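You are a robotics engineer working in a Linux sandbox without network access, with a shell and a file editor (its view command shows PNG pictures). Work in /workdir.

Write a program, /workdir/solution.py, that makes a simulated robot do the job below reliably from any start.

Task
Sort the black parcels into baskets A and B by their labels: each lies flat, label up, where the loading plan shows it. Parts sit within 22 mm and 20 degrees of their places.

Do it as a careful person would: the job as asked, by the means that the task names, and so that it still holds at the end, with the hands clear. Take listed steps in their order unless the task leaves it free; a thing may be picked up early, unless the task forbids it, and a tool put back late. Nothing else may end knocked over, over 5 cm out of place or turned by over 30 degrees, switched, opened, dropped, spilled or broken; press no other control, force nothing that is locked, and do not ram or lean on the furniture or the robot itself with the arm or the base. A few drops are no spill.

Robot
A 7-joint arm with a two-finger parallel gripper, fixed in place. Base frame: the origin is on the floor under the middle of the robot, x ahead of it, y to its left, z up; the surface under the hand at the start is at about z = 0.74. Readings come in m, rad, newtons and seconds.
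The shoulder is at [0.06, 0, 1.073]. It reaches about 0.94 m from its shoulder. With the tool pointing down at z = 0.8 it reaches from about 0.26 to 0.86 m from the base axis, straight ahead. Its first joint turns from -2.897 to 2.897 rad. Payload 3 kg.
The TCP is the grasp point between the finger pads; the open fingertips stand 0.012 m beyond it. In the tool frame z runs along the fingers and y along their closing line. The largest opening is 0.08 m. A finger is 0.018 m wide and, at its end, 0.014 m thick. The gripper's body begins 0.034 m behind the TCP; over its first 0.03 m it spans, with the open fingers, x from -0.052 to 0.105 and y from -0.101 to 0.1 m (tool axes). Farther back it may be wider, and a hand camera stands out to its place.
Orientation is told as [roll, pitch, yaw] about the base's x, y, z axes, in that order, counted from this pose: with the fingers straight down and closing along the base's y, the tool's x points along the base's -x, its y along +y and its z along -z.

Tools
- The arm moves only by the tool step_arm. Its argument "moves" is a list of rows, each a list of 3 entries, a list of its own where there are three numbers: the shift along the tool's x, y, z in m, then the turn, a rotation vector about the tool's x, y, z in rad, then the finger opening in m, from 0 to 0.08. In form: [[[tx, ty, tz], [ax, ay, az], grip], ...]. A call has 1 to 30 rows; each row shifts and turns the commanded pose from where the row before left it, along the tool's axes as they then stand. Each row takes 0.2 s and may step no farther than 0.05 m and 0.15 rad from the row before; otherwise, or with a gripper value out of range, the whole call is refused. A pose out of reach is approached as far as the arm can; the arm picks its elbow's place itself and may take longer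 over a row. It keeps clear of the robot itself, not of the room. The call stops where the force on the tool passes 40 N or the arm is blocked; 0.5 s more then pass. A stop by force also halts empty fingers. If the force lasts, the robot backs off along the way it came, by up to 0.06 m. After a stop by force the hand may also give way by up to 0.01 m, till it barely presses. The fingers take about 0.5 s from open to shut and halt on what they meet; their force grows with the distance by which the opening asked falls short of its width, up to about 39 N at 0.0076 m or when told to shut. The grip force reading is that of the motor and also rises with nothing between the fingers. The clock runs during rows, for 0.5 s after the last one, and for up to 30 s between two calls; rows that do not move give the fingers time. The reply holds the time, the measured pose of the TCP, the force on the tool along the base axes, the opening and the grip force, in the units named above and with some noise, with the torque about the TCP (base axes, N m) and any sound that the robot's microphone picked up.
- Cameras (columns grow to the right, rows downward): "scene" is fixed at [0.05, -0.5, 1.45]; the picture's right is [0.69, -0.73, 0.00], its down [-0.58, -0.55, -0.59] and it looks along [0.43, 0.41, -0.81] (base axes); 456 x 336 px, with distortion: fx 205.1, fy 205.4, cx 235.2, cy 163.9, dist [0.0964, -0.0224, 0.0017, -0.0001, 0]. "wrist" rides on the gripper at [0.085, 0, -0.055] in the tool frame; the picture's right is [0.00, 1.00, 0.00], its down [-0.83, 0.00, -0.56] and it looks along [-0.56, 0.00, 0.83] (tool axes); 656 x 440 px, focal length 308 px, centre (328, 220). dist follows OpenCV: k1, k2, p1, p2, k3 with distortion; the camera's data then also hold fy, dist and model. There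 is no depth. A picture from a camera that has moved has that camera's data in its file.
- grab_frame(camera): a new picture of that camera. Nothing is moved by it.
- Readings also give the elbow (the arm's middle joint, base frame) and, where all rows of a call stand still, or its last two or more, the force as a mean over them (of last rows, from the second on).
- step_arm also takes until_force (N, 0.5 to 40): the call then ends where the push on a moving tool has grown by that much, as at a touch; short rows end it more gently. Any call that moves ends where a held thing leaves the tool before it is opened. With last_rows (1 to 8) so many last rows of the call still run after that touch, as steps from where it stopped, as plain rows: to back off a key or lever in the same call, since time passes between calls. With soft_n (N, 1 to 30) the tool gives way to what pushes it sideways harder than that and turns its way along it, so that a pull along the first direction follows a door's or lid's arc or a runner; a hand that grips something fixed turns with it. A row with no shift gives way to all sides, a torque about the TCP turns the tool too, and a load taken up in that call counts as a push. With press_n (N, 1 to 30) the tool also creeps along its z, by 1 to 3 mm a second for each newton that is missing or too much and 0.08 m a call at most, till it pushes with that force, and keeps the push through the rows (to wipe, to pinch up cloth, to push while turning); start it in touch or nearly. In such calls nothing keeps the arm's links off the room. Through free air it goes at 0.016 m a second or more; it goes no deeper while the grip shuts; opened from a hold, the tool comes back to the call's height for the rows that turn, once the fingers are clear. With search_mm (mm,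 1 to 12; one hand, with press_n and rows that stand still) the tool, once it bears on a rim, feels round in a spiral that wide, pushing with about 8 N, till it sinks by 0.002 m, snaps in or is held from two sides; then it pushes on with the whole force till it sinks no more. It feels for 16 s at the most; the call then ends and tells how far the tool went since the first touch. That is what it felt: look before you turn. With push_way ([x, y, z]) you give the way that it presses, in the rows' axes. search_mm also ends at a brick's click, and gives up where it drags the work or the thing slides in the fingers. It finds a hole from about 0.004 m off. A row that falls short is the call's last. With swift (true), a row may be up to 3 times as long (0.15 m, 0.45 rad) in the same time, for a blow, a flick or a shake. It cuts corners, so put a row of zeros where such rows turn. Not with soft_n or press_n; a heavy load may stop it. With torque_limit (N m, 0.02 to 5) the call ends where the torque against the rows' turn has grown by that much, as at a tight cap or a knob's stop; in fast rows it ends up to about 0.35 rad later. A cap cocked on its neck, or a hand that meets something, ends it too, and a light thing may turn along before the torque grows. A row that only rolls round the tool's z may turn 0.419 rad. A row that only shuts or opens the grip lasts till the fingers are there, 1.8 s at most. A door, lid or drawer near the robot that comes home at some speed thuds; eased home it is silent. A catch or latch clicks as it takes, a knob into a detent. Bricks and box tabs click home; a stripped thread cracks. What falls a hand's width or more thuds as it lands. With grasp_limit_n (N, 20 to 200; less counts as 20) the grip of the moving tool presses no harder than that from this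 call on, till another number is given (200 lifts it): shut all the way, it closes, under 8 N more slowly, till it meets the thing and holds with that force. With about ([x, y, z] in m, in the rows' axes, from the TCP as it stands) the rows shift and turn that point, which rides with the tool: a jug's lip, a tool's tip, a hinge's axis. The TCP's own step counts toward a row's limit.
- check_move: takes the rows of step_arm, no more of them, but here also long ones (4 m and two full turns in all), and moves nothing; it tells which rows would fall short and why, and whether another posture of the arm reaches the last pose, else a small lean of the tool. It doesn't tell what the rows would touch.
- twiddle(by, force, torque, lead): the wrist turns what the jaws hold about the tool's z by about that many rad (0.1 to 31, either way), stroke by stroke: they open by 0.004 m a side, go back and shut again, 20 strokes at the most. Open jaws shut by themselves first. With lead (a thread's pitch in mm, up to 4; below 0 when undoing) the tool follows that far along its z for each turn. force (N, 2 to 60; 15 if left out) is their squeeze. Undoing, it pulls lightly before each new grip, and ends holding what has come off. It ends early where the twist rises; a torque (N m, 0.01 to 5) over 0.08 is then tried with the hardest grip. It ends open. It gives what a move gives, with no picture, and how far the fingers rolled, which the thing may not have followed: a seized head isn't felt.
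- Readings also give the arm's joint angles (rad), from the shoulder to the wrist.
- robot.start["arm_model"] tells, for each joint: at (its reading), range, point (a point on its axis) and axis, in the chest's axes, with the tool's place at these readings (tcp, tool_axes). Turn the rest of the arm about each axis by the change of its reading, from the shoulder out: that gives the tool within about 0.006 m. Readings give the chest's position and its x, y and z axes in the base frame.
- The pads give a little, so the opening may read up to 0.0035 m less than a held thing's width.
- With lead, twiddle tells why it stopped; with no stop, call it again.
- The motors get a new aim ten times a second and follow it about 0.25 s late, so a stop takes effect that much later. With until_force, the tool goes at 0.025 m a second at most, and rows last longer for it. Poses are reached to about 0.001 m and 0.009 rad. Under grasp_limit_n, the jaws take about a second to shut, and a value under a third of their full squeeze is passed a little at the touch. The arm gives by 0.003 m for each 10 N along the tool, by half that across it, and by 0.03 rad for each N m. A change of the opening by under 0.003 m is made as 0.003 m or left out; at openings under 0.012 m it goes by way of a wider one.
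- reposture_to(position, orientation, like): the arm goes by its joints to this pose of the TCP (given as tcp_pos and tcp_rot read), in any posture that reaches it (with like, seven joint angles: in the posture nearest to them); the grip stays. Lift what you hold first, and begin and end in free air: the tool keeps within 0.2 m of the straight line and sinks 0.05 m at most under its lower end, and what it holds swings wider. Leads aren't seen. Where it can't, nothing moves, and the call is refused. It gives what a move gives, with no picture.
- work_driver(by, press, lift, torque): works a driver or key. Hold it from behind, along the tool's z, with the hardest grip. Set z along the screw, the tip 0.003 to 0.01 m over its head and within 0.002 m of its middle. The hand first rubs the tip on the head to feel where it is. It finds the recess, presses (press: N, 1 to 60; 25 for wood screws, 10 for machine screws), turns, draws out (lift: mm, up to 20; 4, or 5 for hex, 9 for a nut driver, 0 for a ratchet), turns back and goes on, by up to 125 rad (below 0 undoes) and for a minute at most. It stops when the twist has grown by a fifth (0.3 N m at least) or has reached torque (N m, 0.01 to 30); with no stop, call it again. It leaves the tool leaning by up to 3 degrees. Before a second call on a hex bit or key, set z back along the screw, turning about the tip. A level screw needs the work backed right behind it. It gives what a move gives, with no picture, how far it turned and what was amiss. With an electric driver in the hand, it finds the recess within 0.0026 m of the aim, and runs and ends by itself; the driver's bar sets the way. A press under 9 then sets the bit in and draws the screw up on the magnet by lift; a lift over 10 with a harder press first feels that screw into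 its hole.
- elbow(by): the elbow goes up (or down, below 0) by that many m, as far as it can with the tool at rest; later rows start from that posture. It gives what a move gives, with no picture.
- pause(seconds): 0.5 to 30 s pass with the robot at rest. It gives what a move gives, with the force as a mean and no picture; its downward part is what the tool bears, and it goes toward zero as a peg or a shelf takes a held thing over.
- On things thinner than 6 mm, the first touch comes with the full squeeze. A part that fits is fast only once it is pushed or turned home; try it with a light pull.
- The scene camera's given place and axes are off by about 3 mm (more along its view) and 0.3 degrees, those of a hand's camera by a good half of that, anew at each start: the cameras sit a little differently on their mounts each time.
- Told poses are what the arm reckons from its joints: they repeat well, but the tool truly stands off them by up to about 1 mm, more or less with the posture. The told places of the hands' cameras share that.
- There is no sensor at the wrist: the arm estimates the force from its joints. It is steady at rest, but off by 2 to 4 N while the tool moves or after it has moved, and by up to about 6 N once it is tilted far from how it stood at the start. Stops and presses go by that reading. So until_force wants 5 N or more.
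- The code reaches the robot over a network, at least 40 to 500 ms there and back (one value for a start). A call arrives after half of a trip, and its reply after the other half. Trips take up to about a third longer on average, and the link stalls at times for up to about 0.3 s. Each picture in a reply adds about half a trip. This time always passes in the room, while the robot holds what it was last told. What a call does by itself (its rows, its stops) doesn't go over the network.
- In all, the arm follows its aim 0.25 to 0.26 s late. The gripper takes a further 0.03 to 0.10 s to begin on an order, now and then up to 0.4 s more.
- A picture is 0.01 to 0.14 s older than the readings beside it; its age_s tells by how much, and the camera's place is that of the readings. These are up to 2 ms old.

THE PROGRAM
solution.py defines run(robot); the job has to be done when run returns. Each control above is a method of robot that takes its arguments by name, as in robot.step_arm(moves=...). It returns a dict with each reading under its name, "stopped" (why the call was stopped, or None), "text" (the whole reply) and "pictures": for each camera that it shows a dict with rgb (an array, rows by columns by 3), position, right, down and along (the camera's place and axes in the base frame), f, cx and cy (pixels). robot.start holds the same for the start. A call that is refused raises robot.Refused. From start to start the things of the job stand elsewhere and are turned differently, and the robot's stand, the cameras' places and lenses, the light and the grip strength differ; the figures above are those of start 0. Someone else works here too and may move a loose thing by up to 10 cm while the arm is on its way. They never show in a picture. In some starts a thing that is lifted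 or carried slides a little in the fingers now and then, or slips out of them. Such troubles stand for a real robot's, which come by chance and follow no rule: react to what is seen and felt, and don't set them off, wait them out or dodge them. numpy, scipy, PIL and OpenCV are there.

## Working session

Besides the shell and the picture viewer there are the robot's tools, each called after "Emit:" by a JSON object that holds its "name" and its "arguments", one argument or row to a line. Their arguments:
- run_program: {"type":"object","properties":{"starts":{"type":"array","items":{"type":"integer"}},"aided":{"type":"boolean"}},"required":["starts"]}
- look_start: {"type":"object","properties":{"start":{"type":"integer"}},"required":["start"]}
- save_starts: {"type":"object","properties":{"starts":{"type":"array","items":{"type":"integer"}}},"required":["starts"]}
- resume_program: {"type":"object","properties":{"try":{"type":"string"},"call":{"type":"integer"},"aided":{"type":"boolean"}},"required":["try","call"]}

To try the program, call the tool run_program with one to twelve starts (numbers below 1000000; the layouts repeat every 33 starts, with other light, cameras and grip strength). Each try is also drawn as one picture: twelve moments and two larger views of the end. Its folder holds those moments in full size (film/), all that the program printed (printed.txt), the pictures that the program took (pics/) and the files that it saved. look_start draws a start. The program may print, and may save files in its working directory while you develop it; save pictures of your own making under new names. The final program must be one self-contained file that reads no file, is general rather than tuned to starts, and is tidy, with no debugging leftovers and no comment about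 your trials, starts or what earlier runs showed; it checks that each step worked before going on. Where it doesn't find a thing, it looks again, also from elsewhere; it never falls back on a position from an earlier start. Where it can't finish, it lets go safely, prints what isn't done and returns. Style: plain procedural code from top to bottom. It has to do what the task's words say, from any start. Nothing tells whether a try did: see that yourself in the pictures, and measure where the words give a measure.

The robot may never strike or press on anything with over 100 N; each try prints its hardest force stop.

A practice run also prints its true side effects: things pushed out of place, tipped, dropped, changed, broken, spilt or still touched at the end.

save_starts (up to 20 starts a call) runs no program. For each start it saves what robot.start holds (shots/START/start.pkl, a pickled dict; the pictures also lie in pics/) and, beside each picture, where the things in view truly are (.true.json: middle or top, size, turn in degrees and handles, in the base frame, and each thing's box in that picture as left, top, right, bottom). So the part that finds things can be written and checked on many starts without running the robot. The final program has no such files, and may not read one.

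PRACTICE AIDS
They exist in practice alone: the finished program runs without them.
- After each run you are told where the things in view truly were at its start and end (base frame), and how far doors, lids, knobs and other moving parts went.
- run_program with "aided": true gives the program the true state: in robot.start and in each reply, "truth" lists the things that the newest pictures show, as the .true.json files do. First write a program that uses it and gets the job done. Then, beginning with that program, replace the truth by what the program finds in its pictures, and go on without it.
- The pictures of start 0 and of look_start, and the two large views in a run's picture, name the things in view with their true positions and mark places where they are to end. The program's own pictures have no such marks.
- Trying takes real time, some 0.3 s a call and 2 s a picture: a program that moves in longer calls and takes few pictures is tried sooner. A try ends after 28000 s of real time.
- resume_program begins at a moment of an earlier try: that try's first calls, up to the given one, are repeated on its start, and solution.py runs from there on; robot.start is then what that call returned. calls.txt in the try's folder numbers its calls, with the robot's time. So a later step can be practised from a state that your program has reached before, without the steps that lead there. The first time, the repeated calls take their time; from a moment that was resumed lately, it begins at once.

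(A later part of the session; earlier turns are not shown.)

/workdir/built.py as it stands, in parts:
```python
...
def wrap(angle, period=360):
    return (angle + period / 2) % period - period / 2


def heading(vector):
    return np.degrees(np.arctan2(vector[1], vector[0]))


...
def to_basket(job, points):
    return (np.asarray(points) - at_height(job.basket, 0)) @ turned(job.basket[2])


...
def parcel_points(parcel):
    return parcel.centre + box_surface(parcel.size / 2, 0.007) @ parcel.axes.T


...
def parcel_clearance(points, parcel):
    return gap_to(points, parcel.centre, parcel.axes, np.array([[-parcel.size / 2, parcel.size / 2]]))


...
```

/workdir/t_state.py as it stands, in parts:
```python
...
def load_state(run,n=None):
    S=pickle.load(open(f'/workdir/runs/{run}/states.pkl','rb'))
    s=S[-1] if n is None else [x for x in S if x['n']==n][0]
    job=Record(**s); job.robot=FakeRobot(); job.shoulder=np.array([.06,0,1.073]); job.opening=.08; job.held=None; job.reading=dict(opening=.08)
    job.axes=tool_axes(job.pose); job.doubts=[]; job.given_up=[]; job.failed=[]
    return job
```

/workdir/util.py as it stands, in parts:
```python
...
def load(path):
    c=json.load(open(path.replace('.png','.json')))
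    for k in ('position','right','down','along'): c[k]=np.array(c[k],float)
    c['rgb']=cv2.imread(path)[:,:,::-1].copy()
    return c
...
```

```bash
cd /workdir && cat src/68_look.py src/70_steps.py
```

```text
# ---------------------------------------------------------------- looking about

def take_view(job):
    view = corrected(make_view(job.robot.grab_frame(camera="wrist")["pictures"]["wrist"]), job.camera_fix)
    gap = job.reading["opening"] / 2
    finger = np.vstack([box_corners([-0.012, gap - 0.002, -0.012], [0.012, gap + 0.018, 0.014]),
                        box_corners([-0.016, gap - 0.002, -0.035], [0.016, gap + 0.034, -0.028])])
    for side in (-1, 1):
        view.blocked |= silhouette(view, job.pose[:3] + finger * [1, side, 1] @ job.axes.T)
    return view


def view_from(job, target, yaw, tilt, distance):
    """Takes a picture of the target from about this hand attitude and distance, as the arm and the room allow."""
    points = obstacles(job)
    changes = product((0, 25, -25, 50, -50, 90, -90, 135, -135, 180), range(0, 60, 7), (0, 0.05))
    for turn, lean, farther in sorted(changes, key=lambda change: abs(change[0]) + 1.2 * change[1] + 400 * change[2]):
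        axes = tool_axes(make_pose(target, yaw + turn, tilt - lean))
        pose = make_pose(target - axes @ (CAMERA_ON_TOOL + (distance + farther) * SIGHT_LINE), yaw + turn, tilt - lean)
        roomy = tilt - lean > -35 and clearance(job, points, pose, WIDEST) > 0.02 and in_reach(job, pose, 0.025)
        path = route(job, pose) if roomy else None
        if path is not None:
            follow(job, path)
            return take_view(job)
    raise Mishap("there is no place to look from")


def move_baskets(job, basket):
    """Takes a new place of the baskets over, with what lies in them."""
    for parcel in job.parcels:
        if in_basket(job, parcel.centre):
            parcel.centre = turned(basket[2]) @ to_basket(job, parcel.centre) + at_height(basket, 0)
            parcel.axes = turned(basket[2] - job.basket[2]) @ parcel.axes
    job.basket = basket


def look_down_on_baskets(job, target):
    """Looks for the baskets near the target, then to both sides. Gives a view that shows them whole."""
    for swing in (0, 35, -35, 70, -70, 105, -105):
        aim = turned(swing) @ at_height(target, RIM_EDGE)
        for _ in range(3):
            aim = at_height(np.clip(np.linalg.norm(aim[:2]), 0.42, 0.62) * direction(heading(aim)), RIM_EDGE)
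            view = view_from(job, aim, heading(aim), 32, 0.38)
            basket, whole = outline_baskets(view)
            if basket is None:
                break
            basket, _, agreement = fit_rim([view], basket, (15, 6, 3))
            if whole and agreement > 0.35:
                move_baskets(job, basket)
                return view
            aim = at_height(basket, RIM_EDGE)
    raise Mishap("the baskets were not found")


def find_baskets(job):
    """Finds the baskets and which is which, and by their rim how the camera sits on its mount."""
    scene = make_view(job.robot.grab_frame(camera="scene")["pictures"]["scene"])
    cells = grid(np.arange(-1, 1, 0.01), np.arange(-1, 1, 0.01), [RIM_EDGE])
    green = cells[sample(basket_green(scene), project(scene, cells)) > 0]
    target = np.median(green, 0) if len(green) > 100 else job.pose[:3]
    job.basket = np.r_[target[:2], heading(target) - 90]
    views = [look_down_on_baskets(job, target)]
    for u, turn, tilt, distance in ((0.1, -80, 15, 0.24), (0, 0, 30, 0.33), (-0.1, 80, 15, 0.24)):
        views.append(view_from(job, from_basket(job, [u, 0, RIM_EDGE]), job.basket[2] + 90 + turn, tilt, distance))
    job.basket, job.camera_fix, agreement = fit_rim(views, job.basket, (8, 4, 3), calibrate=True)
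    if agreement < 0.6:
        raise Mishap("the baskets could not be measured")
    right, both, left = (corrected(view, job.camera_fix) for view in views[1:])
    a_on_left = sum(tag_score(job, view, side) * -side for view, side in ((left, -1), (both, -1), (both, 1), (right, 1)))
    job.sides = dict(zip("AB", (-1, 1) if a_on_left > -0.3 else (1, -1)))
    print('basket', job.basket.round(4), (job.camera_fix*1e3).round(1), round(agreement,2), 'tags', round(a_on_left,2))  # DEV


def read_plan(job):
    ahead = job.basket[2] + 90
    target = from_basket(job, [0, 0.29, TABLE + 0.12])
    for shift in (0, 0, 0.15, -0.15, 0.3, -0.3):
        aim = target + shift * direction(job.basket[2])
        views = [view_from(job, aim, ahead + turn, -18, 0.39) for turn in (14, -14)]
        board = locate_board(views)
        if board is not None:
            target = board[0]
            for plan in filter(None, (read_board(view, *board) for view in views)):
                job.places, job.board = plan
                for code, place in job.places.items():
                    place.u, place.v = place.spot + [job.sides[code[0]] * BASKET_PITCH / 2, 0]
                return
    raise Mishap("the plan could not be read")


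def look_at(job, target, yaw, tilt, distance):
    view = view_from(job, target, yaw, tilt, distance)
    note_view(job, view)
    return view


def note_all(job, views):
    """Adds the parcels without a label in sight, in place of earlier guesses that the views cover."""
    def shown(parcel):
        return sum(not sample(view.hidden, project(view, corners_of(parcel)), 1).any() for view in views)

    forget(job, [parcel for parcel in job.parcels
                 if shown(parcel) > 1 and not any(parcel.view is view for view in views)])
    note_dark_parcels(job, views)


def survey_table(job):
    """Looks over the table on both sides of the baskets."""
    for side in (-1, 1):
        views = [look_at(job, from_basket(job, [side * u, v, TABLE + 0.02]), job.basket[2] + 90 - side * turn, tilt, 0.32)
                 for u, v, turn, tilt in ((0.4, 0.18, 15, 10), (0.38, 0.2, -15, 0), (0.4, -0.02, -25, 10), (0.4, -0.04, 25, 30))]
        note_all(job, views)
        note_clutter(job, views)


def outline_table(job):
    """The rectangle along the baskets that holds all that stands on the table."""
    feet = [basket_ring(job, side, FLOOR_HALF, TABLE) for side in (-1, 1)]
    feet = to_basket(job, np.vstack([*feet, job.board, *(parcel.centre for parcel in job.parcels)]))
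    return cv2.convexHull(np.float32(from_basket(job, box_corners(feet.min(0), feet.max(0)))[:, :2]))


def inspect(job, point, distance=0.28):
    """Takes a fresh look at what lies round a point, from three sides."""
    target = at_height(point, TABLE + 0.02)
    turns = (75, 0, -75) if job.pose[3] > heading(target) else (-75, 0, 75)
    note_all(job, [look_at(job, target, heading(target) + turn, 12, distance) for turn in turns])


def look_into_basket(job, side, yaw):
    view = view_from(job, from_basket(job, [side * BASKET_PITCH / 2, 0, BASKET_FLOOR]), yaw, 22, 0.3)
    basket, _, agreement = fit_rim([view], job.basket, (12, 5, 3))
    if agreement > 0.6:
        move_baskets(job, basket)
    else:
        view = look_down_on_baskets(job, job.basket)
    note_view(job, view)


def search(job):
    """Looks wherever a parcel that is not accounted for may be, until all are."""
    spots = [(0.12, 0), (-0.12, 0), (-0.38, -0.05), (-0.38, 0.2), (0.38, 0.2), (0.38, -0.05), (0.55, 0.1),
             (0, 0.2), (-0.58, 0.2), (-0.58, -0.08)]
    points = from_basket(job, at_height(np.array(spots), TABLE))
    for point in sorted(points, key=lambda point: level_distance(point, job.pose[:3])):
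        if len(job.parcels) < len(job.places):
            inspect(job, point)


def clear_doubts(job):
    """Looks at the places where something went wrong."""
    while job.doubts:
        point = job.doubts.pop()
        job.doubts = [other for other in job.doubts if level_distance(other, point) > 0.08]
        inspect(job, point)


# ---------------------------------------------------------------- planning a step
# A grip is a pose, the width to grip, the opening to come with and the tilt to turn by.

def misplacement(job, parcel):
    """How far a parcel is from its place along u and v, and by how much it is turned."""
    place, (u, v, _) = job.places[parcel.code], to_basket(job, parcel.centre)
    return u - place.u, v - place.v, wrap(heading(parcel.axes[:, 0]) - job.basket[2])


def lies_ready(job, parcel):
    return parcel.code is not None and label_up(parcel) and lies_on_ground(job, parcel)


def at_home(job, parcel):
    if not lies_ready(job, parcel):
        return False
    du, dv, turn = misplacement(job, parcel)
    return np.hypot(du, dv) < 0.017 and abs(turn) < 15


def open_places_beside(job, code):
    """The other places in a place's column that are not filled yet."""
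    filled = [code, *(parcel.code for parcel in job.parcels if at_home(job, parcel)), *job.given_up]
    return [place for other, place in job.places.items()
            if other not in filled and abs(place.u - job.places[code].u) < 0.03]


def is_due(job, parcel):
    """A parcel for a middle row has to wait for those at the ends of its column."""
    return (parcel.code is None or abs(job.places[parcel.code].v) > END_ROW
            or all(abs(place.v) < END_ROW for place in open_places_beside(job, parcel.code)))


def column_yaw(job, code):
    """The hand's yaw over a place: it fits into the basket only with its camera towards the middle."""
    return job.basket[2] + 180 * (job.places[code].spot[0] < 0)


def upright_grips(parcel):
    """Grips for moving a parcel without turning it over, the plainest first."""
    foot, top = parcel.centre[2] + half_height(parcel) * np.array([-1, 1])
    for tilt, shift, axis, side in product((0, 18, -18, 35, -30), (0, -0.01, 0.01, -0.02, 0.02), (1, 2, 0), (1, -1)):
        yaw = heading(side * parcel.axes[:, axis]) - 90
        length = np.abs(direction(yaw) @ parcel.axes) @ parcel.size
        if abs(parcel.axes[2, axis]) < 0.7 and parcel.size[axis] < WIDEST - 0.008 and abs(shift) < length / 2 - 0.009:
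            z = max(foot + FINGER_TIP + 0.004 + 0.003 * (tilt != 0), top - 0.016)
            yield Record(pose=make_pose(at_height(parcel.centre + shift * direction(yaw), z), yaw, tilt), turn=0,
                         width=np.abs(direction(yaw + 90) @ parcel.axes) @ parcel.size)


def turning_grips(parcel):
    """Grips for the next quarter turn: a lying parcel is stood on end, a standing one laid label up."""
    length, width, height = parcel.size
    if abs(parcel.axes[2, 0]) > 0.7:
        point = parcel.centre + (length / 2 - 0.016) * UP + (0.019 - height / 2) * parcel.axes[:, 2]
        yield Record(pose=make_pose(point, heading(-parcel.axes[:, 2]), -45), turn=90, width=width)
        return
    for side in (1, -1):
        point = parcel.centre + side * (length / 2 - 0.016) * parcel.axes[:, 0]
        point[2] += max(0.019 - half_height(parcel), 0)
        yield Record(pose=make_pose(point, heading(side * parcel.axes[:, 0]), 45), turn=-90,
                     width=width if abs(parcel.axes[2, 2]) > 0.7 else height)


def onward_grips(job, parcel):
    """The grips that take a parcel to its next stage: into the basket if its label is up, else over."""
    if not lies_on_ground(job, parcel):
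        return []
    if not label_up(parcel):
        return turning_grips(parcel)
    if parcel.code is None:
        return islice(upright_grips(parcel), 2)
    yaw = heading(parcel.axes[:, 0]) + column_yaw(job, parcel.code) - job.basket[2]
    return [grip for grip in islice(upright_grips(parcel), 8) if abs(wrap(grip.pose[3] - yaw)) < 1]


def way_in(pose):
    """Poses that the hand passes when it comes to a pose or leaves it, empty or loaded."""
    away = backed_off(pose, STAND_OFF)
    return [pose, backed_off(pose, STAND_OFF / 2), away, shifted(away, 0.06 * UP), shifted(pose, 0.06 * UP)]


def has_room(job, points, pose, opening, margin):
    return all(clearance(job, points, passed, opening) > margin for passed in way_in(pose))


def possible(job, points, parcel, grips, margin):
    """Those of the grips that leave this much room, each with the widest opening that does."""
    points, own = nearby(points, parcel.centre, 0.35), parcel_points(parcel)
    for grip in grips:
        for play in (0.018, 0.012, 0.007):
            opening = min(grip.width + play, WIDEST)
            if (has_room(job, points, grip.pose, opening, margin)
                    and gap_to(own, grip.pose[:3], tool_axes(grip.pose), hand_boxes(opening)) > 0.001):
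                yield changed(grip, opening=opening)
                break


def on_table(job, point):
    """Whether a point is within the stretch of table on which things were seen to stand."""
    return cv2.pointPolygonTest(job.table, np.float32(point[:2]), True) > -0.008


def resting_pose(job, parcel, grip, spot, yaw, tilt):
    """The hand's pose that sets a parcel held in the grip pose down on the spot."""
    pose = make_pose(spot, yaw, tilt)
    load = carried(parcel, grip, pose)
    rest = at_height(spot, ground_at(job, spot) + half_height(load))
    return make_pose(pose[:3] + rest - load.centre, yaw, tilt)


def table_releases(job, points, parcel, grip, onward):
    """Poses for setting a parcel down in a roomy spot, if onward is set such that it can go on from there."""
    spots = from_basket(job, grid(np.arange(-0.6, 0.6, 0.025), np.arange(-0.15, 0.35, 0.025), [TABLE]))
    spots = np.array([spot for spot in spots if on_table(job, spot) and not in_basket(job, spot)])
    room = KDTree(points[:, :2]).query(spots[:, :2])[0]
    cost = (0.08 * level_distance(spots, parcel.centre) - np.minimum(room, 0.13)
            + 0.3 * np.maximum(np.abs(np.linalg.norm(spots[:, :2], axis=1) - 0.56) - 0.1, 0)
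            + 0.05 * (np.sign(to_basket(job, spots)[:, 0]) != np.sign(to_basket(job, parcel.centre)[0])))
    for index in [index for index in np.argsort(cost) if room[index] > 0.05][:80:2]:
        near = nearby(points, spots[index], 0.35)
        for turn in (0, 30, -30, 60, -60, 90, -90, 120, -120, 150, -150, 180):
            pose = resting_pose(job, parcel, grip.pose, spots[index], grip.pose[3] + turn, grip.pose[4] + grip.turn)
            load = carried(parcel, grip.pose, pose)
            if (in_reach(job, pose, 0.03) and has_room(job, near, pose, grip.width + 0.016, 0.009)
                    and parcel_clearance(near, load) > 0.022
                    and (not onward or any(in_reach(job, backed_off(later.pose, STAND_OFF), 0.025)
                                           for later in possible(job, near, load, onward_grips(job, load), 0.01)))):
                yield pose


def basket_release(job, points, parcel, grip):
    """The pose that sets a parcel down as near to its place as the hand fits, or None."""
    place, best, choice = job.places[parcel.code], 0.0, None
    yaw = grip.pose[3] + job.basket[2] - heading(parcel.axes[:, 0])
    points = nearby(points, from_basket(job, [place.u, 0, 0]), 0.2)
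    for inward, v in product((0, 0.003, 0.007), np.sign(place.v) * np.arange(0.014, 0.033, 0.001)):
        spot = from_basket(job, [place.u - np.sign(place.spot[0]) * inward, v, 0])
        pose = resting_pose(job, parcel, grip.pose, spot, yaw, 0)
        room = min(clearance(job, points, pose, grip.width + RELEASE_PLAY),
                   parcel_clearance(points, carried(parcel, grip.pose, pose)))
        score = min(room, 0.004) - 0.1 * inward + 0.03 * abs(v)
        if room > 0.0005 and score > best:
            best, choice = score, pose
    return choice


def plan_stow(job, points, parcel):
    if lies_ready(job, parcel):
        for grip in possible(job, points, parcel, onward_grips(job, parcel), 0.003):
            release = basket_release(job, points, parcel, grip)
            if release is not None:
                yield Record(action=stow, parcel=parcel, grip=grip, poses=[grip.pose, release])


def plan_turn(job, points, parcel):
    if not label_up(parcel):
        for grip in possible(job, points, parcel, onward_grips(job, parcel), 0.004):
            for release in islice(table_releases(job, points, parcel, grip, True), 3):
                yield Record(action=carry, parcel=parcel, grip=grip, poses=[grip.pose, release])


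def plan_carry(job, points, parcel):
    onward = lies_on_ground(job, parcel)
    for grip in islice(possible(job, points, parcel, upright_grips(parcel), 0.004), 4):
        for release in islice(table_releases(job, points, parcel, grip, onward), 2):
            yield Record(action=carry, parcel=parcel, grip=grip, poses=[grip.pose, release])


def presses(parcel):
    """Poses and openings in which both fingertips, or just one, touch a parcel's top."""
    top = at_height(parcel.centre, parcel.centre[2] + half_height(parcel))
    longest = max((axis for axis in (parcel.axes * parcel.size).T), key=lambda axis: np.linalg.norm(axis[:2]))
    for finger, along, tilt, yaw in product((0, 1, -1), (0, 0.2, -0.2), (0, -17, 17, -30), range(0, 360, 15)):
        lean = np.radians(tilt)
        tip = FINGER_TIP * tool_axes(make_pose(top, yaw, tilt))[:, 2] - FINGER_HALF * abs(np.sin(lean)) * UP
        aside = finger * (WIDEST + FINGER_THICK) / 2 * direction(yaw + 90)
        yield make_pose(top + at_height(along * longest, 0) - tip - aside, yaw, tilt), WIDEST * abs(finger)


def plan_drag(job, points, parcel):
    """Drags a parcel by its top to where it can be gripped, at best for its next stage."""
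    if not lies_on_ground(job, parcel) or abs(parcel.axes[2, 0]) > 0.7:
        return
    points, inside = nearby(points, parcel.centre, 0.45), in_basket(job, parcel.centre)
    touches = list(islice((press for press in presses(parcel) if clearance(job, points, *press) > 0.004), 60))
    gap = min(parcel_clearance(points, parcel), 0.006) - 0.002
    margin = 0.005 if inside else 0.012
    for onward, length, yaw in product((True, False), (0.02, 0.035, 0.05, 0.07, 0.09, 0.12), range(0, 360, 15)):
        shift = length * direction(job.basket[2] + yaw)
        way = [changed(parcel, centre=parcel.centre + share * shift) for share in (1, 0.75, 0.5, 0.25)]
        if not on_table(job, way[0].centre) or any(parcel_clearance(points, moved) < gap for moved in way):
            continue
        grips = onward_grips(job, way[0]) if onward else islice(upright_grips(way[0]), 24)
        if not any(in_reach(job, grip.pose, 0.015) for grip in possible(job, points, way[0], grips, margin)):
            continue
        for pose, opening in touches:
            if all(clearance(job, points, shifted(pose, share * shift), opening) > 0.004 for share in (1, 0.6, 0.3)):
                yield Record(action=drag, parcel=parcel, opening=opening, poses=[pose, shifted(pose, shift)])
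                break


def push_aim(job, parcel):
    """How far out a parcel in its column is to be pushed, or None if it is not."""
    if not lies_ready(job, parcel) or not is_due(job, parcel):
        return None
    place, (du, dv, turn) = job.places[parcel.code], misplacement(job, parcel)
    short, aim = -np.sign(place.v) * dv, abs(place.v)
    if abs(du) > 0.015 or abs(turn) > 30 or short > aim + 0.005:
        return None
    if aim > END_ROW:
        return aim + 0.002 if short > 0.006 or (abs(turn) > 12 and short > -0.004) else None
    if open_places_beside(job, parcel.code):
        return aim + 0.008 if short > -0.004 else None
    return aim if short > 0.014 else None


def plan_push(job, points, parcel):
    """Pushes with the back of a finger, in strokes that stay within the hand's play in the basket."""
    aim = push_aim(job, parcel)
    if aim is None:
        return
    u, v, _ = to_basket(job, parcel.centre)
    place = job.places[parcel.code]
    way, middle = np.sign(place.v), place.u - place.spot[0]
    u = middle + np.clip(u - middle, -HAND_PLAY[0], HAND_PLAY[0])
    ahead = parcel.size[1] / 2 + FINGER_THICK + FINGER_TAPER * (parcel.size[2] - 0.004)
    slack = 0.005 + FINGER_HALF * abs(np.sin(np.radians(misplacement(job, parcel)[2])))
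    reached, poses, openings = way * v, [], []
    while (aim - reached > 0.002 or not poses) and len(openings) < 3:
        half = np.clip(min(reached - ahead - slack + HAND_PLAY[1], aim - ahead - HAND_PLAY[1]), 0, WIDEST / 2)
        half *= half > 0.007
        stroke = reached - ahead - slack - half, min(aim - ahead - half, HAND_PLAY[1])
        poses += [make_pose(from_basket(job, [u, way * along, BASKET_FLOOR + FINGER_TIP + 0.004]),
                            column_yaw(job, parcel.code)) for along in stroke]
        openings.append(2 * half)
        reached = stroke[1] + half + ahead
    goal = changed(parcel, centre=parcel.centre + (way * reached - v) * direction(job.basket[2] + 90))
    if (parcel_clearance(points, goal) > -0.003
            and all(clearance(job, points, pose, openings[index // 2]) > 0.0005 for index, pose in enumerate(poses))):
        yield Record(action=push, parcel=parcel, openings=openings, poses=poses)


def failed_before(job, step):
    """Whether much the same step has gone wrong twice."""
    return sum(other.action is step.action and level_distance(other.poses[0][:3], step.poses[0][:3]) < 0.008
               and np.abs(other.poses[0][3:] - step.poses[0][3:]).max() < 8 for other in job.failed) > 1


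def first_step(job, planners, parcels):
    """The first step that the planners find for any of the parcels and that the arm can follow."""
    for planner, parcel in product(planners, parcels):
        steps = (step for step in planner(job, obstacles(job, parcel), parcel) if not failed_before(job, step))
        for step in islice(steps, 6):
            path = [way_in(pose)[index] for pose in step.poses[:2] for index in (3, 2, 0, 4)]
            if arm_can_follow(job, path):
                return step
    return None


def choose_step(job):
    """Tidies what is in the baskets, then takes what is due from the table, else makes room for it."""
    waiting = [parcel for parcel in job.parcels if parcel.code not in job.given_up
               and (not at_home(job, parcel) or push_aim(job, parcel) is not None)]
    waiting.sort(key=lambda parcel: -parcel.centre[2] - half_height(parcel))
    inside = [parcel for parcel in waiting if in_basket(job, parcel.centre)]
    astray = [parcel for parcel in inside if not at_home(job, parcel)]
    due = [parcel for parcel in waiting if not in_basket(job, parcel.centre) and is_due(job, parcel)]
    blocking = [parcel for parcel in job.parcels if parcel.code not in job.given_up and not is_due(job, parcel)
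                and not any(parcel is other for other in astray)
                and any(level_distance(parcel.centre, other.centre) < 0.13 for other in due + astray)]
    tall = [parcel for parcel in due if parcel.centre[2] + half_height(parcel) > TABLE + 0.05]
    return (first_step(job, [plan_push], inside)
            or first_step(job, [plan_turn], tall)
            or first_step(job, [plan_stow], [parcel for parcel in astray if is_due(job, parcel)])
            or first_step(job, [plan_carry, plan_drag], astray)
            or first_step(job, [plan_stow, plan_turn, plan_carry, plan_drag], due)
            or first_step(job, [plan_carry, plan_drag], blocking))
```

```bash
cd /workdir && cat src/80_act.py src/90_main.py; cat dev/log.py; cat build.sh
```

```text
# ---------------------------------------------------------------- doing a step

def close_in(job, parcel, pose):
    """Checks a parcel from close by. Gives it as seen, and the pose moved along with it."""
    lookout = backed_off(pose, 0.06)
    if pose[4] > -1 and label_up(parcel) and clearance(job, obstacles(job), lookout, WIDEST) > 0.008:
        travel(job, lookout)
        view = take_view(job)
    else:
        view = view_from(job, parcel.centre, pose[3], 10, 0.19)
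    before = changed(parcel)
    note_view(job, view)
    seen = next((other for other in job.parcels if other is parcel or (other.code and other.code == parcel.code)), None)
    if seen is None and any(other.view is view and level_distance(other.centre, before.centre) < 0.027
                            for other in job.parcels):
        raise Replan
    if seen is None or not (seen.view is view or refit_dark_parcel(job, view, seen)):
        forget(job, [parcel])
        raise Mishap("a parcel is not where it was")
    turn = Rotation.from_matrix(seen.axes @ before.axes.T).as_rotvec(degrees=True)
    if np.linalg.norm(seen.centre - before.centre) > 0.012 or np.linalg.norm(turn) > 12:
        raise Replan
    point = seen.centre + turned(turn[2]) @ (pose[:3] - before.centre)
    if lies_on_ground(job, seen) and label_up(seen) and abs(pose[2] - before.centre[2]) < half_height(before):
        point[2] = max(point[2], pose[2])
    return seen, make_pose(point, pose[3] + turn[2], pose[4])


def pick_up(job, parcel, grip):
    parcel, pose = close_in(job, parcel, grip.pose)
    grip = next(possible(job, obstacles(job, parcel), parcel, [changed(grip, pose=pose)], 0.001), None)
    if grip is None:
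        raise Replan
    set_fingers(job, grip.opening)
    travel(job, backed_off(pose, STAND_OFF))
    lose_track(job, parcel)
    if feel_towards(job, pose) > 0.004:
        raise Mishap("the fingers met something on their way to a parcel")
    set_fingers(job, 0)
    if abs(job.reading["opening"] - grip.width) > 0.007 and lies_on_ground(job, parcel) or job.reading["opening"] < 0.012:
        set_fingers(job, grip.opening)
        raise Mishap("the fingers did not close on the parcel")
    job.held = Record(parcel=parcel, pose=job.pose.copy(), width=job.reading["opening"], turn=0)


def lose_track(job, parcel):
    """Drops what is known of a parcel's place, as it is about to be moved."""
    forget(job, [parcel])
    if parcel.code:
        job.places[parcel.code].sightings = []


def check_hold(job):
    if abs(job.reading["opening"] - job.held.width) > 0.008:
        raise Mishap("the parcel is no longer held as it was")


def put_down(job, pose, play):
    """Feels the held parcel down, lets go of it and backs off."""
    travel(job, raised(pose, pose[2] + (0.035 if not in_basket(job, pose[:3]) else 0.075)))
    check_hold(job)
    left = feel_towards(job, raised(pose, pose[2] - 0.004))
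    check_hold(job)
    if left > (0.01 if in_basket(job, pose[:3]) else 0.03):
        raise Mishap("the parcel met something on its way down")
    parcel = carried(job.held.parcel, job.held.pose, job.pose)
    if np.abs(parcel.axes[2]).max() > 0.97:
        vertical = parcel.axes[:, np.abs(parcel.axes[2]).argmax()]
        parcel.axes = Rotation.align_vectors([np.sign(vertical[2]) * UP], [vertical])[0].as_matrix() @ parcel.axes
        parcel.centre[2] = ground_at(job, parcel.centre) + half_height(parcel)
    follow(job, [raised(job.pose, job.pose[2] + 0.001)])
    set_fingers(job, job.held.width + play)
    job.held = None
    job.parcels.append(parcel)
    follow(job, way_in(job.pose)[2:4], 0.015)
    return parcel


def look_again(job, parcel):
    """Sees where a parcel came to lie after it was handled."""
    set_fingers(job, WIDEST)
    if in_basket(job, parcel.centre):
        look_into_basket(job, np.sign(to_basket(job, parcel.centre)[0]), job.pose[3])
        seen = not any(other is parcel for other in job.parcels)
    else:
        view = look_at(job, parcel.centre, job.pose[3], 25, 0.24)
        seen = not any(other is parcel for other in job.parcels) or (
            not label_up(parcel) and refit_dark_parcel(job, view, parcel))
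    if not seen or len(job.parcels) < len(job.places):
        forget(job, [parcel])
        inspect(job, parcel.centre)


def carry(job, step):
    pick_up(job, step.parcel, step.grip)
    look_again(job, put_down(job, step.poses[1] + (job.held.pose - step.grip.pose) * [0, 0, 1, 0, 0], 0.016))


def check_load(job):
    """Checks over the basket that the parcel has not slid in the fingers and that the basket has not moved."""
    view, held = take_view(job), job.held
    load = carried(held.parcel, held.pose, job.pose)
    quad = find_labels(view, list(job.places)).get(load.code)
    if quad is not None:
        top = load.axes[:, 2] * (load.size[2] / 2 - 0.001)
        middle, axes = fit_label(view, quad, job.places[load.code].label, load.centre + top, load.axes)
        print('in hand',((middle-load.centre-top)@load.axes*1e3).round(1),round(np.degrees(np.arcsin(axes[2,0])),1))  # DEV
        if abs(axes[2, 0]) > 0.16 or np.linalg.norm(middle - load.centre - top) > 0.004:
            load = changed(load, centre=middle - axes[:, 2] * np.linalg.norm(top), axes=axes)
            held.parcel, held.pose = load, job.pose.copy()
    else: print('in hand: no label')  # DEV
    view.blocked |= silhouette(view, corners_of(load, 0.006))
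    basket, _, agreement = fit_rim([view], job.basket, (10, 4))
    print('hover rim',((basket-job.basket)*[1e3,1e3,1]).round(1),round(agreement,2))  # DEV
    if agreement < 0.3 or level_distance(basket, job.basket) > 0.006:
        look_down_on_baskets(job, job.basket)


def stow(job, step):
    pick_up(job, step.parcel, step.grip)
    travel(job, raised(step.poses[1], BASKET_TOP + 0.05))
    check_hold(job)
    check_load(job)
    release = basket_release(job, obstacles(job), job.held.parcel, job.held)
    if release is None:
        raise Mishap("there is no room in the basket for the parcel as it is held")
    look_again(job, put_down(job, release, RELEASE_PLAY))


def drag(job, step):
    parcel, pose = close_in(job, step.parcel, step.poses[0])
    set_fingers(job, step.opening)
    travel(job, raised(pose, pose[2] + 0.02))
    lose_track(job, parcel)
    left = feel_towards(job, raised(pose, pose[2] - 0.008))
    if not job.reading["stopped"] or left > 0.016:
        raise Mishap("the fingers did not come down on the parcel")
    start = job.pose
    shift = step.poses[1][:3] - step.poses[0][:3]
    follow(job, [raised(start, start[2] - 0.001), shifted(start, shift - 0.001 * UP)], 0.008)
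    follow(job, [raised(job.pose, job.pose[2] + 0.04)])
    job.parcels.append(changed(parcel, centre=parcel.centre + shift))
    look_again(job, job.parcels[-1])


def push(job, step):
    parcel = step.parcel
    set_fingers(job, step.openings[0])
    travel(job, raised(step.poses[0], BASKET_TOP + 0.005))
    lose_track(job, parcel)
    for opening, start, end in zip(step.openings, step.poses[::2], step.poses[1::2]):
        if feel_towards(job, start) > 0.004:
            raise Mishap("the fingers met something in the basket")
        set_fingers(job, opening)
        follow(job, [end], 0.005)
    back = 0.005 * unit(start[:3] - end[:3])
    follow(job, [shifted(end, back), raised(shifted(end, back), BASKET_TOP + 0.005)], 0.02)
    place = job.places[parcel.code]
    job.parcels.append(changed(parcel, centre=from_basket(job, [place.u, place.v, parcel.centre[2]])))
    look_again(job, job.parcels[-1])


def free_hand(job):
    """Lifts the hand clear and puts what it still holds down on the table."""
    set_fingers(job, job.opening)
    if job.held is not None and job.reading["opening"] < 0.012:
        job.held = None
    job.doubts.append(job.pose[:3])
    if job.pose[2] < BASKET_TOP:
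        away = backed_off(job.pose, 0.035)
        move(job, [away, raised(away, max(away[2], BASKET_TOP + 0.03))], 0.02)
    if job.held is not None:
        job.held.width = job.reading["opening"]
        for pose in islice(table_releases(job, obstacles(job), job.held.parcel, job.held, False), 8):
            if route(job, raised(pose, pose[2] + 0.035)) is not None:
                forget(job, [put_down(job, pose, 0.016)])
                job.doubts.append(pose[:3])
                break
        else:
            raise Mishap("there is no room to put a parcel down")
    set_fingers(job, WIDEST)


# ---------------------------------------------------------------- the job

def give_up_on_one(job):
    """Stops waiting for an end row parcel, so that the others can be loaded. Tells whether there was one."""
    placed = [parcel.code for parcel in job.parcels if at_home(job, parcel)]
    missing = [code for code, place in job.places.items()
               if code not in placed + job.given_up and abs(place.v) > END_ROW]
    job.given_up += missing[:1]
    return bool(missing)


def load_baskets(job):
    """Takes step after step until a fresh look at both baskets leaves nothing to do."""
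    upset, checked, searches = False, False, 0
    for _ in range(8 * len(job.places)):
        step = None
        try:
            if upset:
                free_hand(job)
                upset = False
            clear_doubts(job)
            if len(job.parcels) < len(job.places) and searches < 3:
                search(job)
                searches += len(job.parcels) < len(job.places)
            step = choose_step(job)
            dev_step(job, step)  # DEV
            if step is not None:
                checked = False
                step.action(job, step)
            elif not checked:
                checked = True
                job.doubts = [parcel.centre for parcel in job.parcels if not in_basket(job, parcel.centre)]
                job.doubts += [from_basket(job, [side * BASKET_PITCH / 2, 0, 0]) for side in (-1, 1)]
            elif not give_up_on_one(job):
                return
        except Replan:
            print('replan')  # DEV
            set_fingers(job, WIDEST)
        except (Mishap, job.robot.Refused) as mishap:
            print(f"Trying again: {mishap}.")
            upset = True
            if step is not None:
                job.doubts.append(step.parcel.centre)
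                job.failed.append(step)


def run(robot):
    job = Record(robot=robot, shoulder=np.array([0.06, 0.0, robot.start["chest position"][2]]), opening=WIDEST,
                 camera_fix=np.zeros(6), board=np.zeros((0, 3)), clutter=np.zeros((0, 3)), places={}, parcels=[],
                 held=None, doubts=[], failed=[], given_up=[])
    note_reading(job, robot.start)
    dev_start(job)  # DEV
    try:
        find_baskets(job)
        read_plan(job)
        survey_table(job)
        job.table = outline_table(job)
        load_baskets(job)
        free_hand(job)
        travel(job, make_pose(from_basket(job, [0, -0.05, BASKET_TOP + 0.15]), job.basket[2] + 90))
    except (Mishap, robot.Refused) as mishap:
        print(f"Stopped: {mishap}.")
    dev_end(job)  # DEV
    done = [parcel.code for parcel in job.parcels if at_home(job, parcel)]
    left = sorted(set(job.places) - set(done))
    print("All parcels are in their places." if done and not left else f"Not in place: {', '.join(left) or 'all'}.")

SIZES=dict(A1=(.084,.042,.023),A2=(.076,.044,.032),A3=(.066,.038,.025),A4=(.086,.04,.028),A5=(.072,.045,.021),A6=(.078,.036,.029),A7=(.068,.042,.034),B1=(.082,.044,.03),B2=(.07,.04,.027),B3=(.086,.045,.021),B4=(.074,.037,.026),B5=(.066,.041,.031),B6=(.08,.043,.024))
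import time, pickle, traceback
np.set_printoptions(suppress=True, linewidth=200)
class Spy:
    def __init__(s,robot): s.r=robot; s.start=robot.start; s.Refused=robot.Refused; s.n=0; s.T={}
    def __getattr__(s,name):
        def call(**k):
            s.n+=1; out=getattr(s.r,name)(**k)
            if out.get('stopped'): print(f'   #{s.n} stopped:',out['stopped'],out.get('tcp_pos'),out.get('contact_force'))
            if name=='check_move' and 'row ' in str(out.get('would fall short','')): print(f'   #{s.n} short:',str(out['would fall short'])[:110])
            for t in out.get('truth') or []:
                if 'parcel' in t['name']: s.T[[c for c,v in SIZES.items() if sorted(v)==sorted(t['size'])][0]]=t
                else: s.T[t['name']]=t
            return out
        return call
def dev_start(job):
    job.robot=Spy(job.robot); job.t0=time.process_time(); job.states=[]
def dev_dump(job):
    P=[Record(**{k:v for k,v in vars(p).items() if k!='view'},view=None) for p in job.parcels]
    job.states.append(dict(n=job.robot.n,basket=job.basket,board=job.board,clutter=job.clutter,parcels=P,pose=job.pose,table=getattr(job,'table',None),places={c:changed(p,sightings=[]) for c,p in job.places.items()},camera_fix=job.camera_fix))
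    pickle.dump(job.states,open('states.pkl','wb'))
def dev_step(job,step):
    dev_dump(job)
    head=f"== #{job.robot.n} t={job.reading['t']:.0f} cpu={time.process_time()-job.t0:.0f} n={len(job.parcels)}"
    if step is None: print(head,'check'); return
    p=step.parcel; uv=lambda q:(to_basket(job,q[:3])*1e3).round()
    print(head,step.action.__name__,p.code,uv(p.centre),'yaw',round(wrap(heading(p.axes[:,0])-job.basket[2])),'up',p.axes[2].round(2),'size',(p.size*1e3).round(),'|',[(*uv(q).astype(int).tolist(),round(wrap(q[3]-job.basket[2])),round(q[4])) for q in step.poses])
def dev_end(job):
    dev_dump(job)
    print('END #',job.robot.n,'t',job.reading['t'],'cpu',round(time.process_time()-job.t0))
    for p in sorted(job.parcels,key=lambda p:p.code or ''):
        if p.code:
            e=misplacement(job,p); print(f'{p.code} {e[0]*1e3:.0f},{e[1]*1e3:.0f},{e[2]:.0f}',end=' | ')
    print()
#!/bin/bash
# build.sh dev | final
cd /workdir
if [ "$1" = final ]; then cat src/*.py | grep -v '# DEV$' | python3 -c "import sys,re;print(re.sub(r'\n{4,}','\n\n\n',sys.stdin.read()).rstrip())" > solution.py
else cat src/*.py dev/log.py > solution.py; fi
python3 -c "import ast;ast.parse(open('solution.py').read())"; python3 -m pyflakes solution.py 2>/dev/null; wc -l solution.py
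```

```bash
cd /workdir && cat t_state.py t_sim.py t_lab2.py lib.py pic.py lg.sh; ls; ls runs 2>/dev/null; ls -d */ 
```

```text
from lib import *
import sys, types
sys.modules['solution']=built
np.set_printoptions(suppress=True, linewidth=200, precision=4)
class FakeRobot:
    class Refused(Exception): pass
    def check_move(s,moves): return {}
def load_state(run,n=None):
    S=pickle.load(open(f'/workdir/runs/{run}/states.pkl','rb'))
    s=S[-1] if n is None else [x for x in S if x['n']==n][0]
    job=Record(**s); job.robot=FakeRobot(); job.shoulder=np.array([.06,0,1.073]); job.opening=.08; job.held=None; job.reading=dict(opening=.08)
    job.axes=tool_axes(job.pose); job.doubts=[]; job.given_up=[]; job.failed=[]
    return job
from t_state import *
import time
def settle(job,parcel):
    vertical = parcel.axes[:, np.abs(parcel.axes[2]).argmax()]
    parcel.axes = Rotation.align_vectors([np.sign(vertical[2]) * UP], [vertical])[0].as_matrix() @ parcel.axes
    parcel.centre[2] = ground_at(job, parcel.centre) + half_height(parcel)
def simulate(job,verbose=True):
    job.table=outline_table(job)
    log=[]
    for k in range(70):
        step=choose_step(job)
        if step is None: break
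        p=step.parcel; name=step.action.__name__
        uv=lambda q:(to_basket(job,q[:3])*1e3).round()
        if verbose and name not in ('push',): print(name,p.code,uv(p.centre),'|',[(*uv(q).astype(int).tolist(),round(wrap(q[3]-job.basket[2])),round(q[4])) for q in step.poses])
        forget(job,[p])
        if name in('stow','carry'):
            q=carried(p,*step.poses); settle(job,q)
            if q.code is None and label_up(q):
                q.code=min(unread_codes(job),key=lambda c:np.abs(job.places[c].size[:2]-q.size[:2]).sum()); job.places[q.code].size[2]=q.size[2]; q.size=job.places[q.code].size.copy()
            if name=='carry' and step.grip.turn: name='turn'
        elif name=='drag':
            q=changed(p,centre=p.centre+step.poses[1][:3]-step.poses[0][:3])
        else:
            pl=job.places[p.code]; q=changed(p,centre=from_basket(job,[to_basket(job,p.centre)[0],np.sign(pl.v)*push_aim(job,p),p.centre[2]]))
        job.parcels.append(q); log.append(name)
    from collections import Counter
    return [(p.code,(to_basket(job,p.centre)[:2]*1e3).round().tolist(),round(wrap(heading(p.axes[:,0])-job.basket[2]))) for p in job.parcels if not at_home(job,p)],dict(Counter(log))
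if __name__=='__main__':
    for run in sys.argv[2:]:
        S=pickle.load(open(f'runs/{run}/states.pkl','rb'))
        job=load_state(run,S[0]['n']); t=time.time()
        print(run,len(job.parcels),*simulate(job,sys.argv[1]=='v'),round(time.time()-t))
from t_state import *
from pic import pics_of
import multiprocessing as mp
LAB=dict(A1=(55,28.3),A2=(55,30),A3=(48,25.7),A4=(55,27),A5=(52.5,30),A6=(55,24),A7=(49.5,28.5),B1=(55,30),B2=(51,27),B3=(55,29.5),B4=(54,25),B5=(48,28),B6=(55,29))
def work(run):
    cv2.setNumThreads(1)
    job=load_state(run); out=[]
    for c,f in pics_of(run).items():
        if c<20 or 'scene' in f or c>900: continue
        v=corrected(make_view(load(f)),job.camera_fix); hide_fixtures(job,v)
        for code,q in find_labels(v,CODES).items():
            z=TABLE+SIZES[code][2]-.001; C=on_level(v,q,z)
            if in_basket(job,C.mean(0)): C=on_level(v,q,z+.003)
            s=label_axes(C)[1]*1e3/LAB[code]
            out.append((run,c,f,code,s,q))
    return out
if __name__=='__main__':
    with mp.Pool(2) as p: R=sum(p.map(work,sys.argv[1:]),[])
    bad=[r for r in R if abs(r[4][0]/r[4][1]-1)>.1 or r[4].min()<.9]
    print(len(R),len(bad))
    for r in bad: print(r[0],r[1],r[2].split('/')[-1],r[3],r[4].round(2),r[5].mean(0).round())
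    pickle.dump(R,open('v/lab.pkl','wb'))
import glob,os,pickle,json,sys
_src=''.join(open(f).read() for f in sorted(glob.glob('/workdir/src/*.py')))
open('/workdir/built.py','w').write(_src)
from built import *
import built
from util import load
SIZES=dict(A1=(.084,.042,.023),A2=(.076,.044,.032),A3=(.066,.038,.025),A4=(.086,.04,.028),A5=(.072,.045,.021),A6=(.078,.036,.029),A7=(.068,.042,.034),B1=(.082,.044,.03),B2=(.07,.04,.027),B3=(.086,.045,.021),B4=(.074,.037,.026),B5=(.066,.041,.031),B6=(.08,.043,.024))
CODES=list(SIZES)
def truth_of(entries):
    T={}
    for e in entries:
        for t in e.get('truth') or []:
            if 'parcel' in t['name']:
                T[[k for k,v in SIZES.items() if sorted(v)==sorted(t['size'])][0]]=t
            else: T[t['name']]=t
    return T
import glob,sys,os
def pics_of(run):
    calls=[int(l.split()[0]) for l in open(f'runs/{run}/calls.txt') if 'grab_frame' in l]
    files=sorted((f for f in glob.glob(f'runs/{run}/pics/*.png') if not os.path.basename(f).startswith('000_')),key=lambda f:int(os.path.basename(f).split('_')[0]))
    assert len(calls)==len(files),(len(calls),len(files))
    return dict(zip(calls,files))
if __name__=='__main__':
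    from sheet import sheet
    P=pics_of(sys.argv[1]); a,b=int(sys.argv[2]),int(sys.argv[3])
    sel=[(c,f) for c,f in P.items() if a<=c<=b]; print([(c,os.path.basename(f)) for c,f in sel])
    cols=int(sys.argv[4]) if len(sys.argv)>4 else 3
    sheet([f for c,f in sel],'v/a.png',cols,1500//cols if cols>2 else 656)
#!/bin/bash
# compact log
grep -v "the force on the tool changed by as much" runs/$1/printed.txt | grep -v "^in hand: no" | grep -v "^hover rim" | grep -v "^refit" | sed -E 's/ cpu=[0-9]+//; s/up \[-?0\. +-?0\. +1\.\] //; s/size \[[^]]*\] //' | awk '/ push /{print substr($0,1,60); next} {print substr($0,1,'${2:-170}')}'
build.sh
built.py
collect.py
data
dev
exp_base.py
lg.sh
lib.py
pic.py
pics
runs
sheet.py
shots
solution.py
src
start0
t_1.py
t_b.py
t_basket0.py
t_cal.py
t_col.py
t_dark.py
t_lab.py
t_lab2.py
t_lay.py
t_meas.py
t_p.py
t_q.py
t_r.py
t_reach.py
t_rim.py
t_s.py
t_sim.py
t_state.py
util.py
v
001_start0
003_start2
004_start2
005_start2
006_start2
007_start2
008_start0
008_start3
008_start6
008_start9
009_start10
009_start15
009_start18
009_start6
010_start10
011_start10
011_start2
011_start3
011_start6
012_start0
012_start1
012_start10
012_start4
012_start5
012_start7
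013_start2
014_start4
data/
dev/
pics/
runs/
shots/
src/
start0/
v/
```

```bash
cd /workdir && python3 -c "
import numpy, cv2, scipy; print(numpy.__version__, cv2.__version__, scipy.__version__)
from t_state import *
for run in sorted(os.listdir('runs')):
    f=f'runs/{run}/states.pkl'
    if not os.path.exists(f): continue
    S=pickle.load(open(f,'rb'))
    job=load_state(run,S[0]['n'])
    if len(job.parcels)<12: print(run,'few',len(job.parcels)); continue
    C=np.array([p.centre for p in job.parcels]); 
    gap=min(parcel_clearance(parcel_points(a),b) for a in job.parcels for b in job.parcels if a is not b)
    print(run,job.basket.round(3),'rmax',np.linalg.norm(C[:,:2],axis=1).max().round(3),'gap',round(gap,3),'board',to_basket(job,job.board)[[0,2],:2].round(2).ravel(), ' '.join(f\"{p.code}:{wrap(heading(p.axes[:,0])-job.basket[2]):.0f}\" for p in sorted(job.parcels,key=lambda p:p.code or 'Z')))
"
```

```text
2.3.5 4.12.0 1.16.1
010_start10 [  0.338   0.439 -44.892] rmax 0.852 gap 0.014 board [-0.14  0.19  0.28  0.21] A1:123 A2:21 A4:-83 A5:-75 A6:104 A7:-176 B1:66 B2:42 B3:163 B5:-26 B6:-108 None:113 None:67
011_start10 [  0.338   0.439 -44.93 ] rmax 0.852 gap 0.015 board [-0.14  0.19  0.28  0.21] A1:123 A2:21 A4:-83 A5:-74 A6:104 A7:-177 B1:66 B2:42 B3:163 B5:-27 B6:-108 None:113 None:67
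011_start2 [  0.5    -0.08  -89.869] rmax 0.926 gap 0.014 board [-0.2   0.22  0.21  0.18] A1:135 A2:-3 A4:57 A5:-61 A6:117 A7:-130 B1:-98 B2:64 B3:-35 B5:175 B6:97 None:113 None:97
011_start3 [  0.374   0.331 -44.897] rmax 0.826 gap 0.014 board [-0.21  0.27  0.21  0.26] A1:142 A2:6 A4:110 A5:-63 A6:46 A7:83 B1:48 B2:40 B3:97 B5:-29 B6:167 None:125 None:62
011_start6 [  0.267   0.439 -45.028] rmax 0.822 gap 0.017 board [-0.13  0.2   0.28  0.27] A1:-164 A2:33 A4:52 A5:-131 A6:-19 A7:79 B1:147 B2:7 B3:177 B5:-21 B6:90 None:56 None:85
012_start0 [  0.5    -0.08  -90.128] rmax 0.863 gap 0.021 board [-0.28  0.2   0.13  0.25] A1:-11 A2:116 A4:-112 A5:171 A6:-24 A7:-64 B1:-47 B2:10 B3:105 B5:15 B6:103 None:97 None:-94
012_start1 [  0.339   0.367 -44.885] rmax 0.823 gap 0.017 board [-0.13  0.22  0.28  0.26] A1:-139 A2:-1 A4:13 A5:165 A6:173 B1:-88 B2:-32 B3:-29 B5:-133 B6:12 None:73 None:-155 None:77
012_start10 [  0.339   0.439 -44.923] rmax 0.852 gap 0.015 board [-0.14  0.19  0.28  0.21] A1:123 A2:21 A4:-83 A5:-74 A6:104 A7:-176 B1:66 B2:42 B3:163 B5:-27 B6:-107 None:113 None:67
012_start4 [  0.305   0.402 -44.923] rmax 0.842 gap -0.0 board [-0.29  0.26  0.13  0.26] A1:160 A2:180 A4:-36 A5:-110 A6:69 A7:-88 B1:166 B2:87 B3:-141 B5:2 B6:-76 None:92 None:92
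012_start5 [  0.411   0.299 -45.143] rmax 0.893 gap 0.023 board [-0.16  0.26  0.25  0.22] A1:-115 A2:4 A4:52 A5:-87 A6:-151 A7:-105 B1:68 B2:-38 B3:58 B5:-62 B6:-112 None:92 None:85
012_start7 [  0.376   0.403 -44.975] rmax 0.902 gap 0.024 board [-0.21  0.21  0.2   0.21] A1:-27 A2:-1 A4:-80 A5:48 A6:-161 A7:-75 B1:111 B2:-14 B3:-150 B5:-88 B6:-55 None:84 None:86
```

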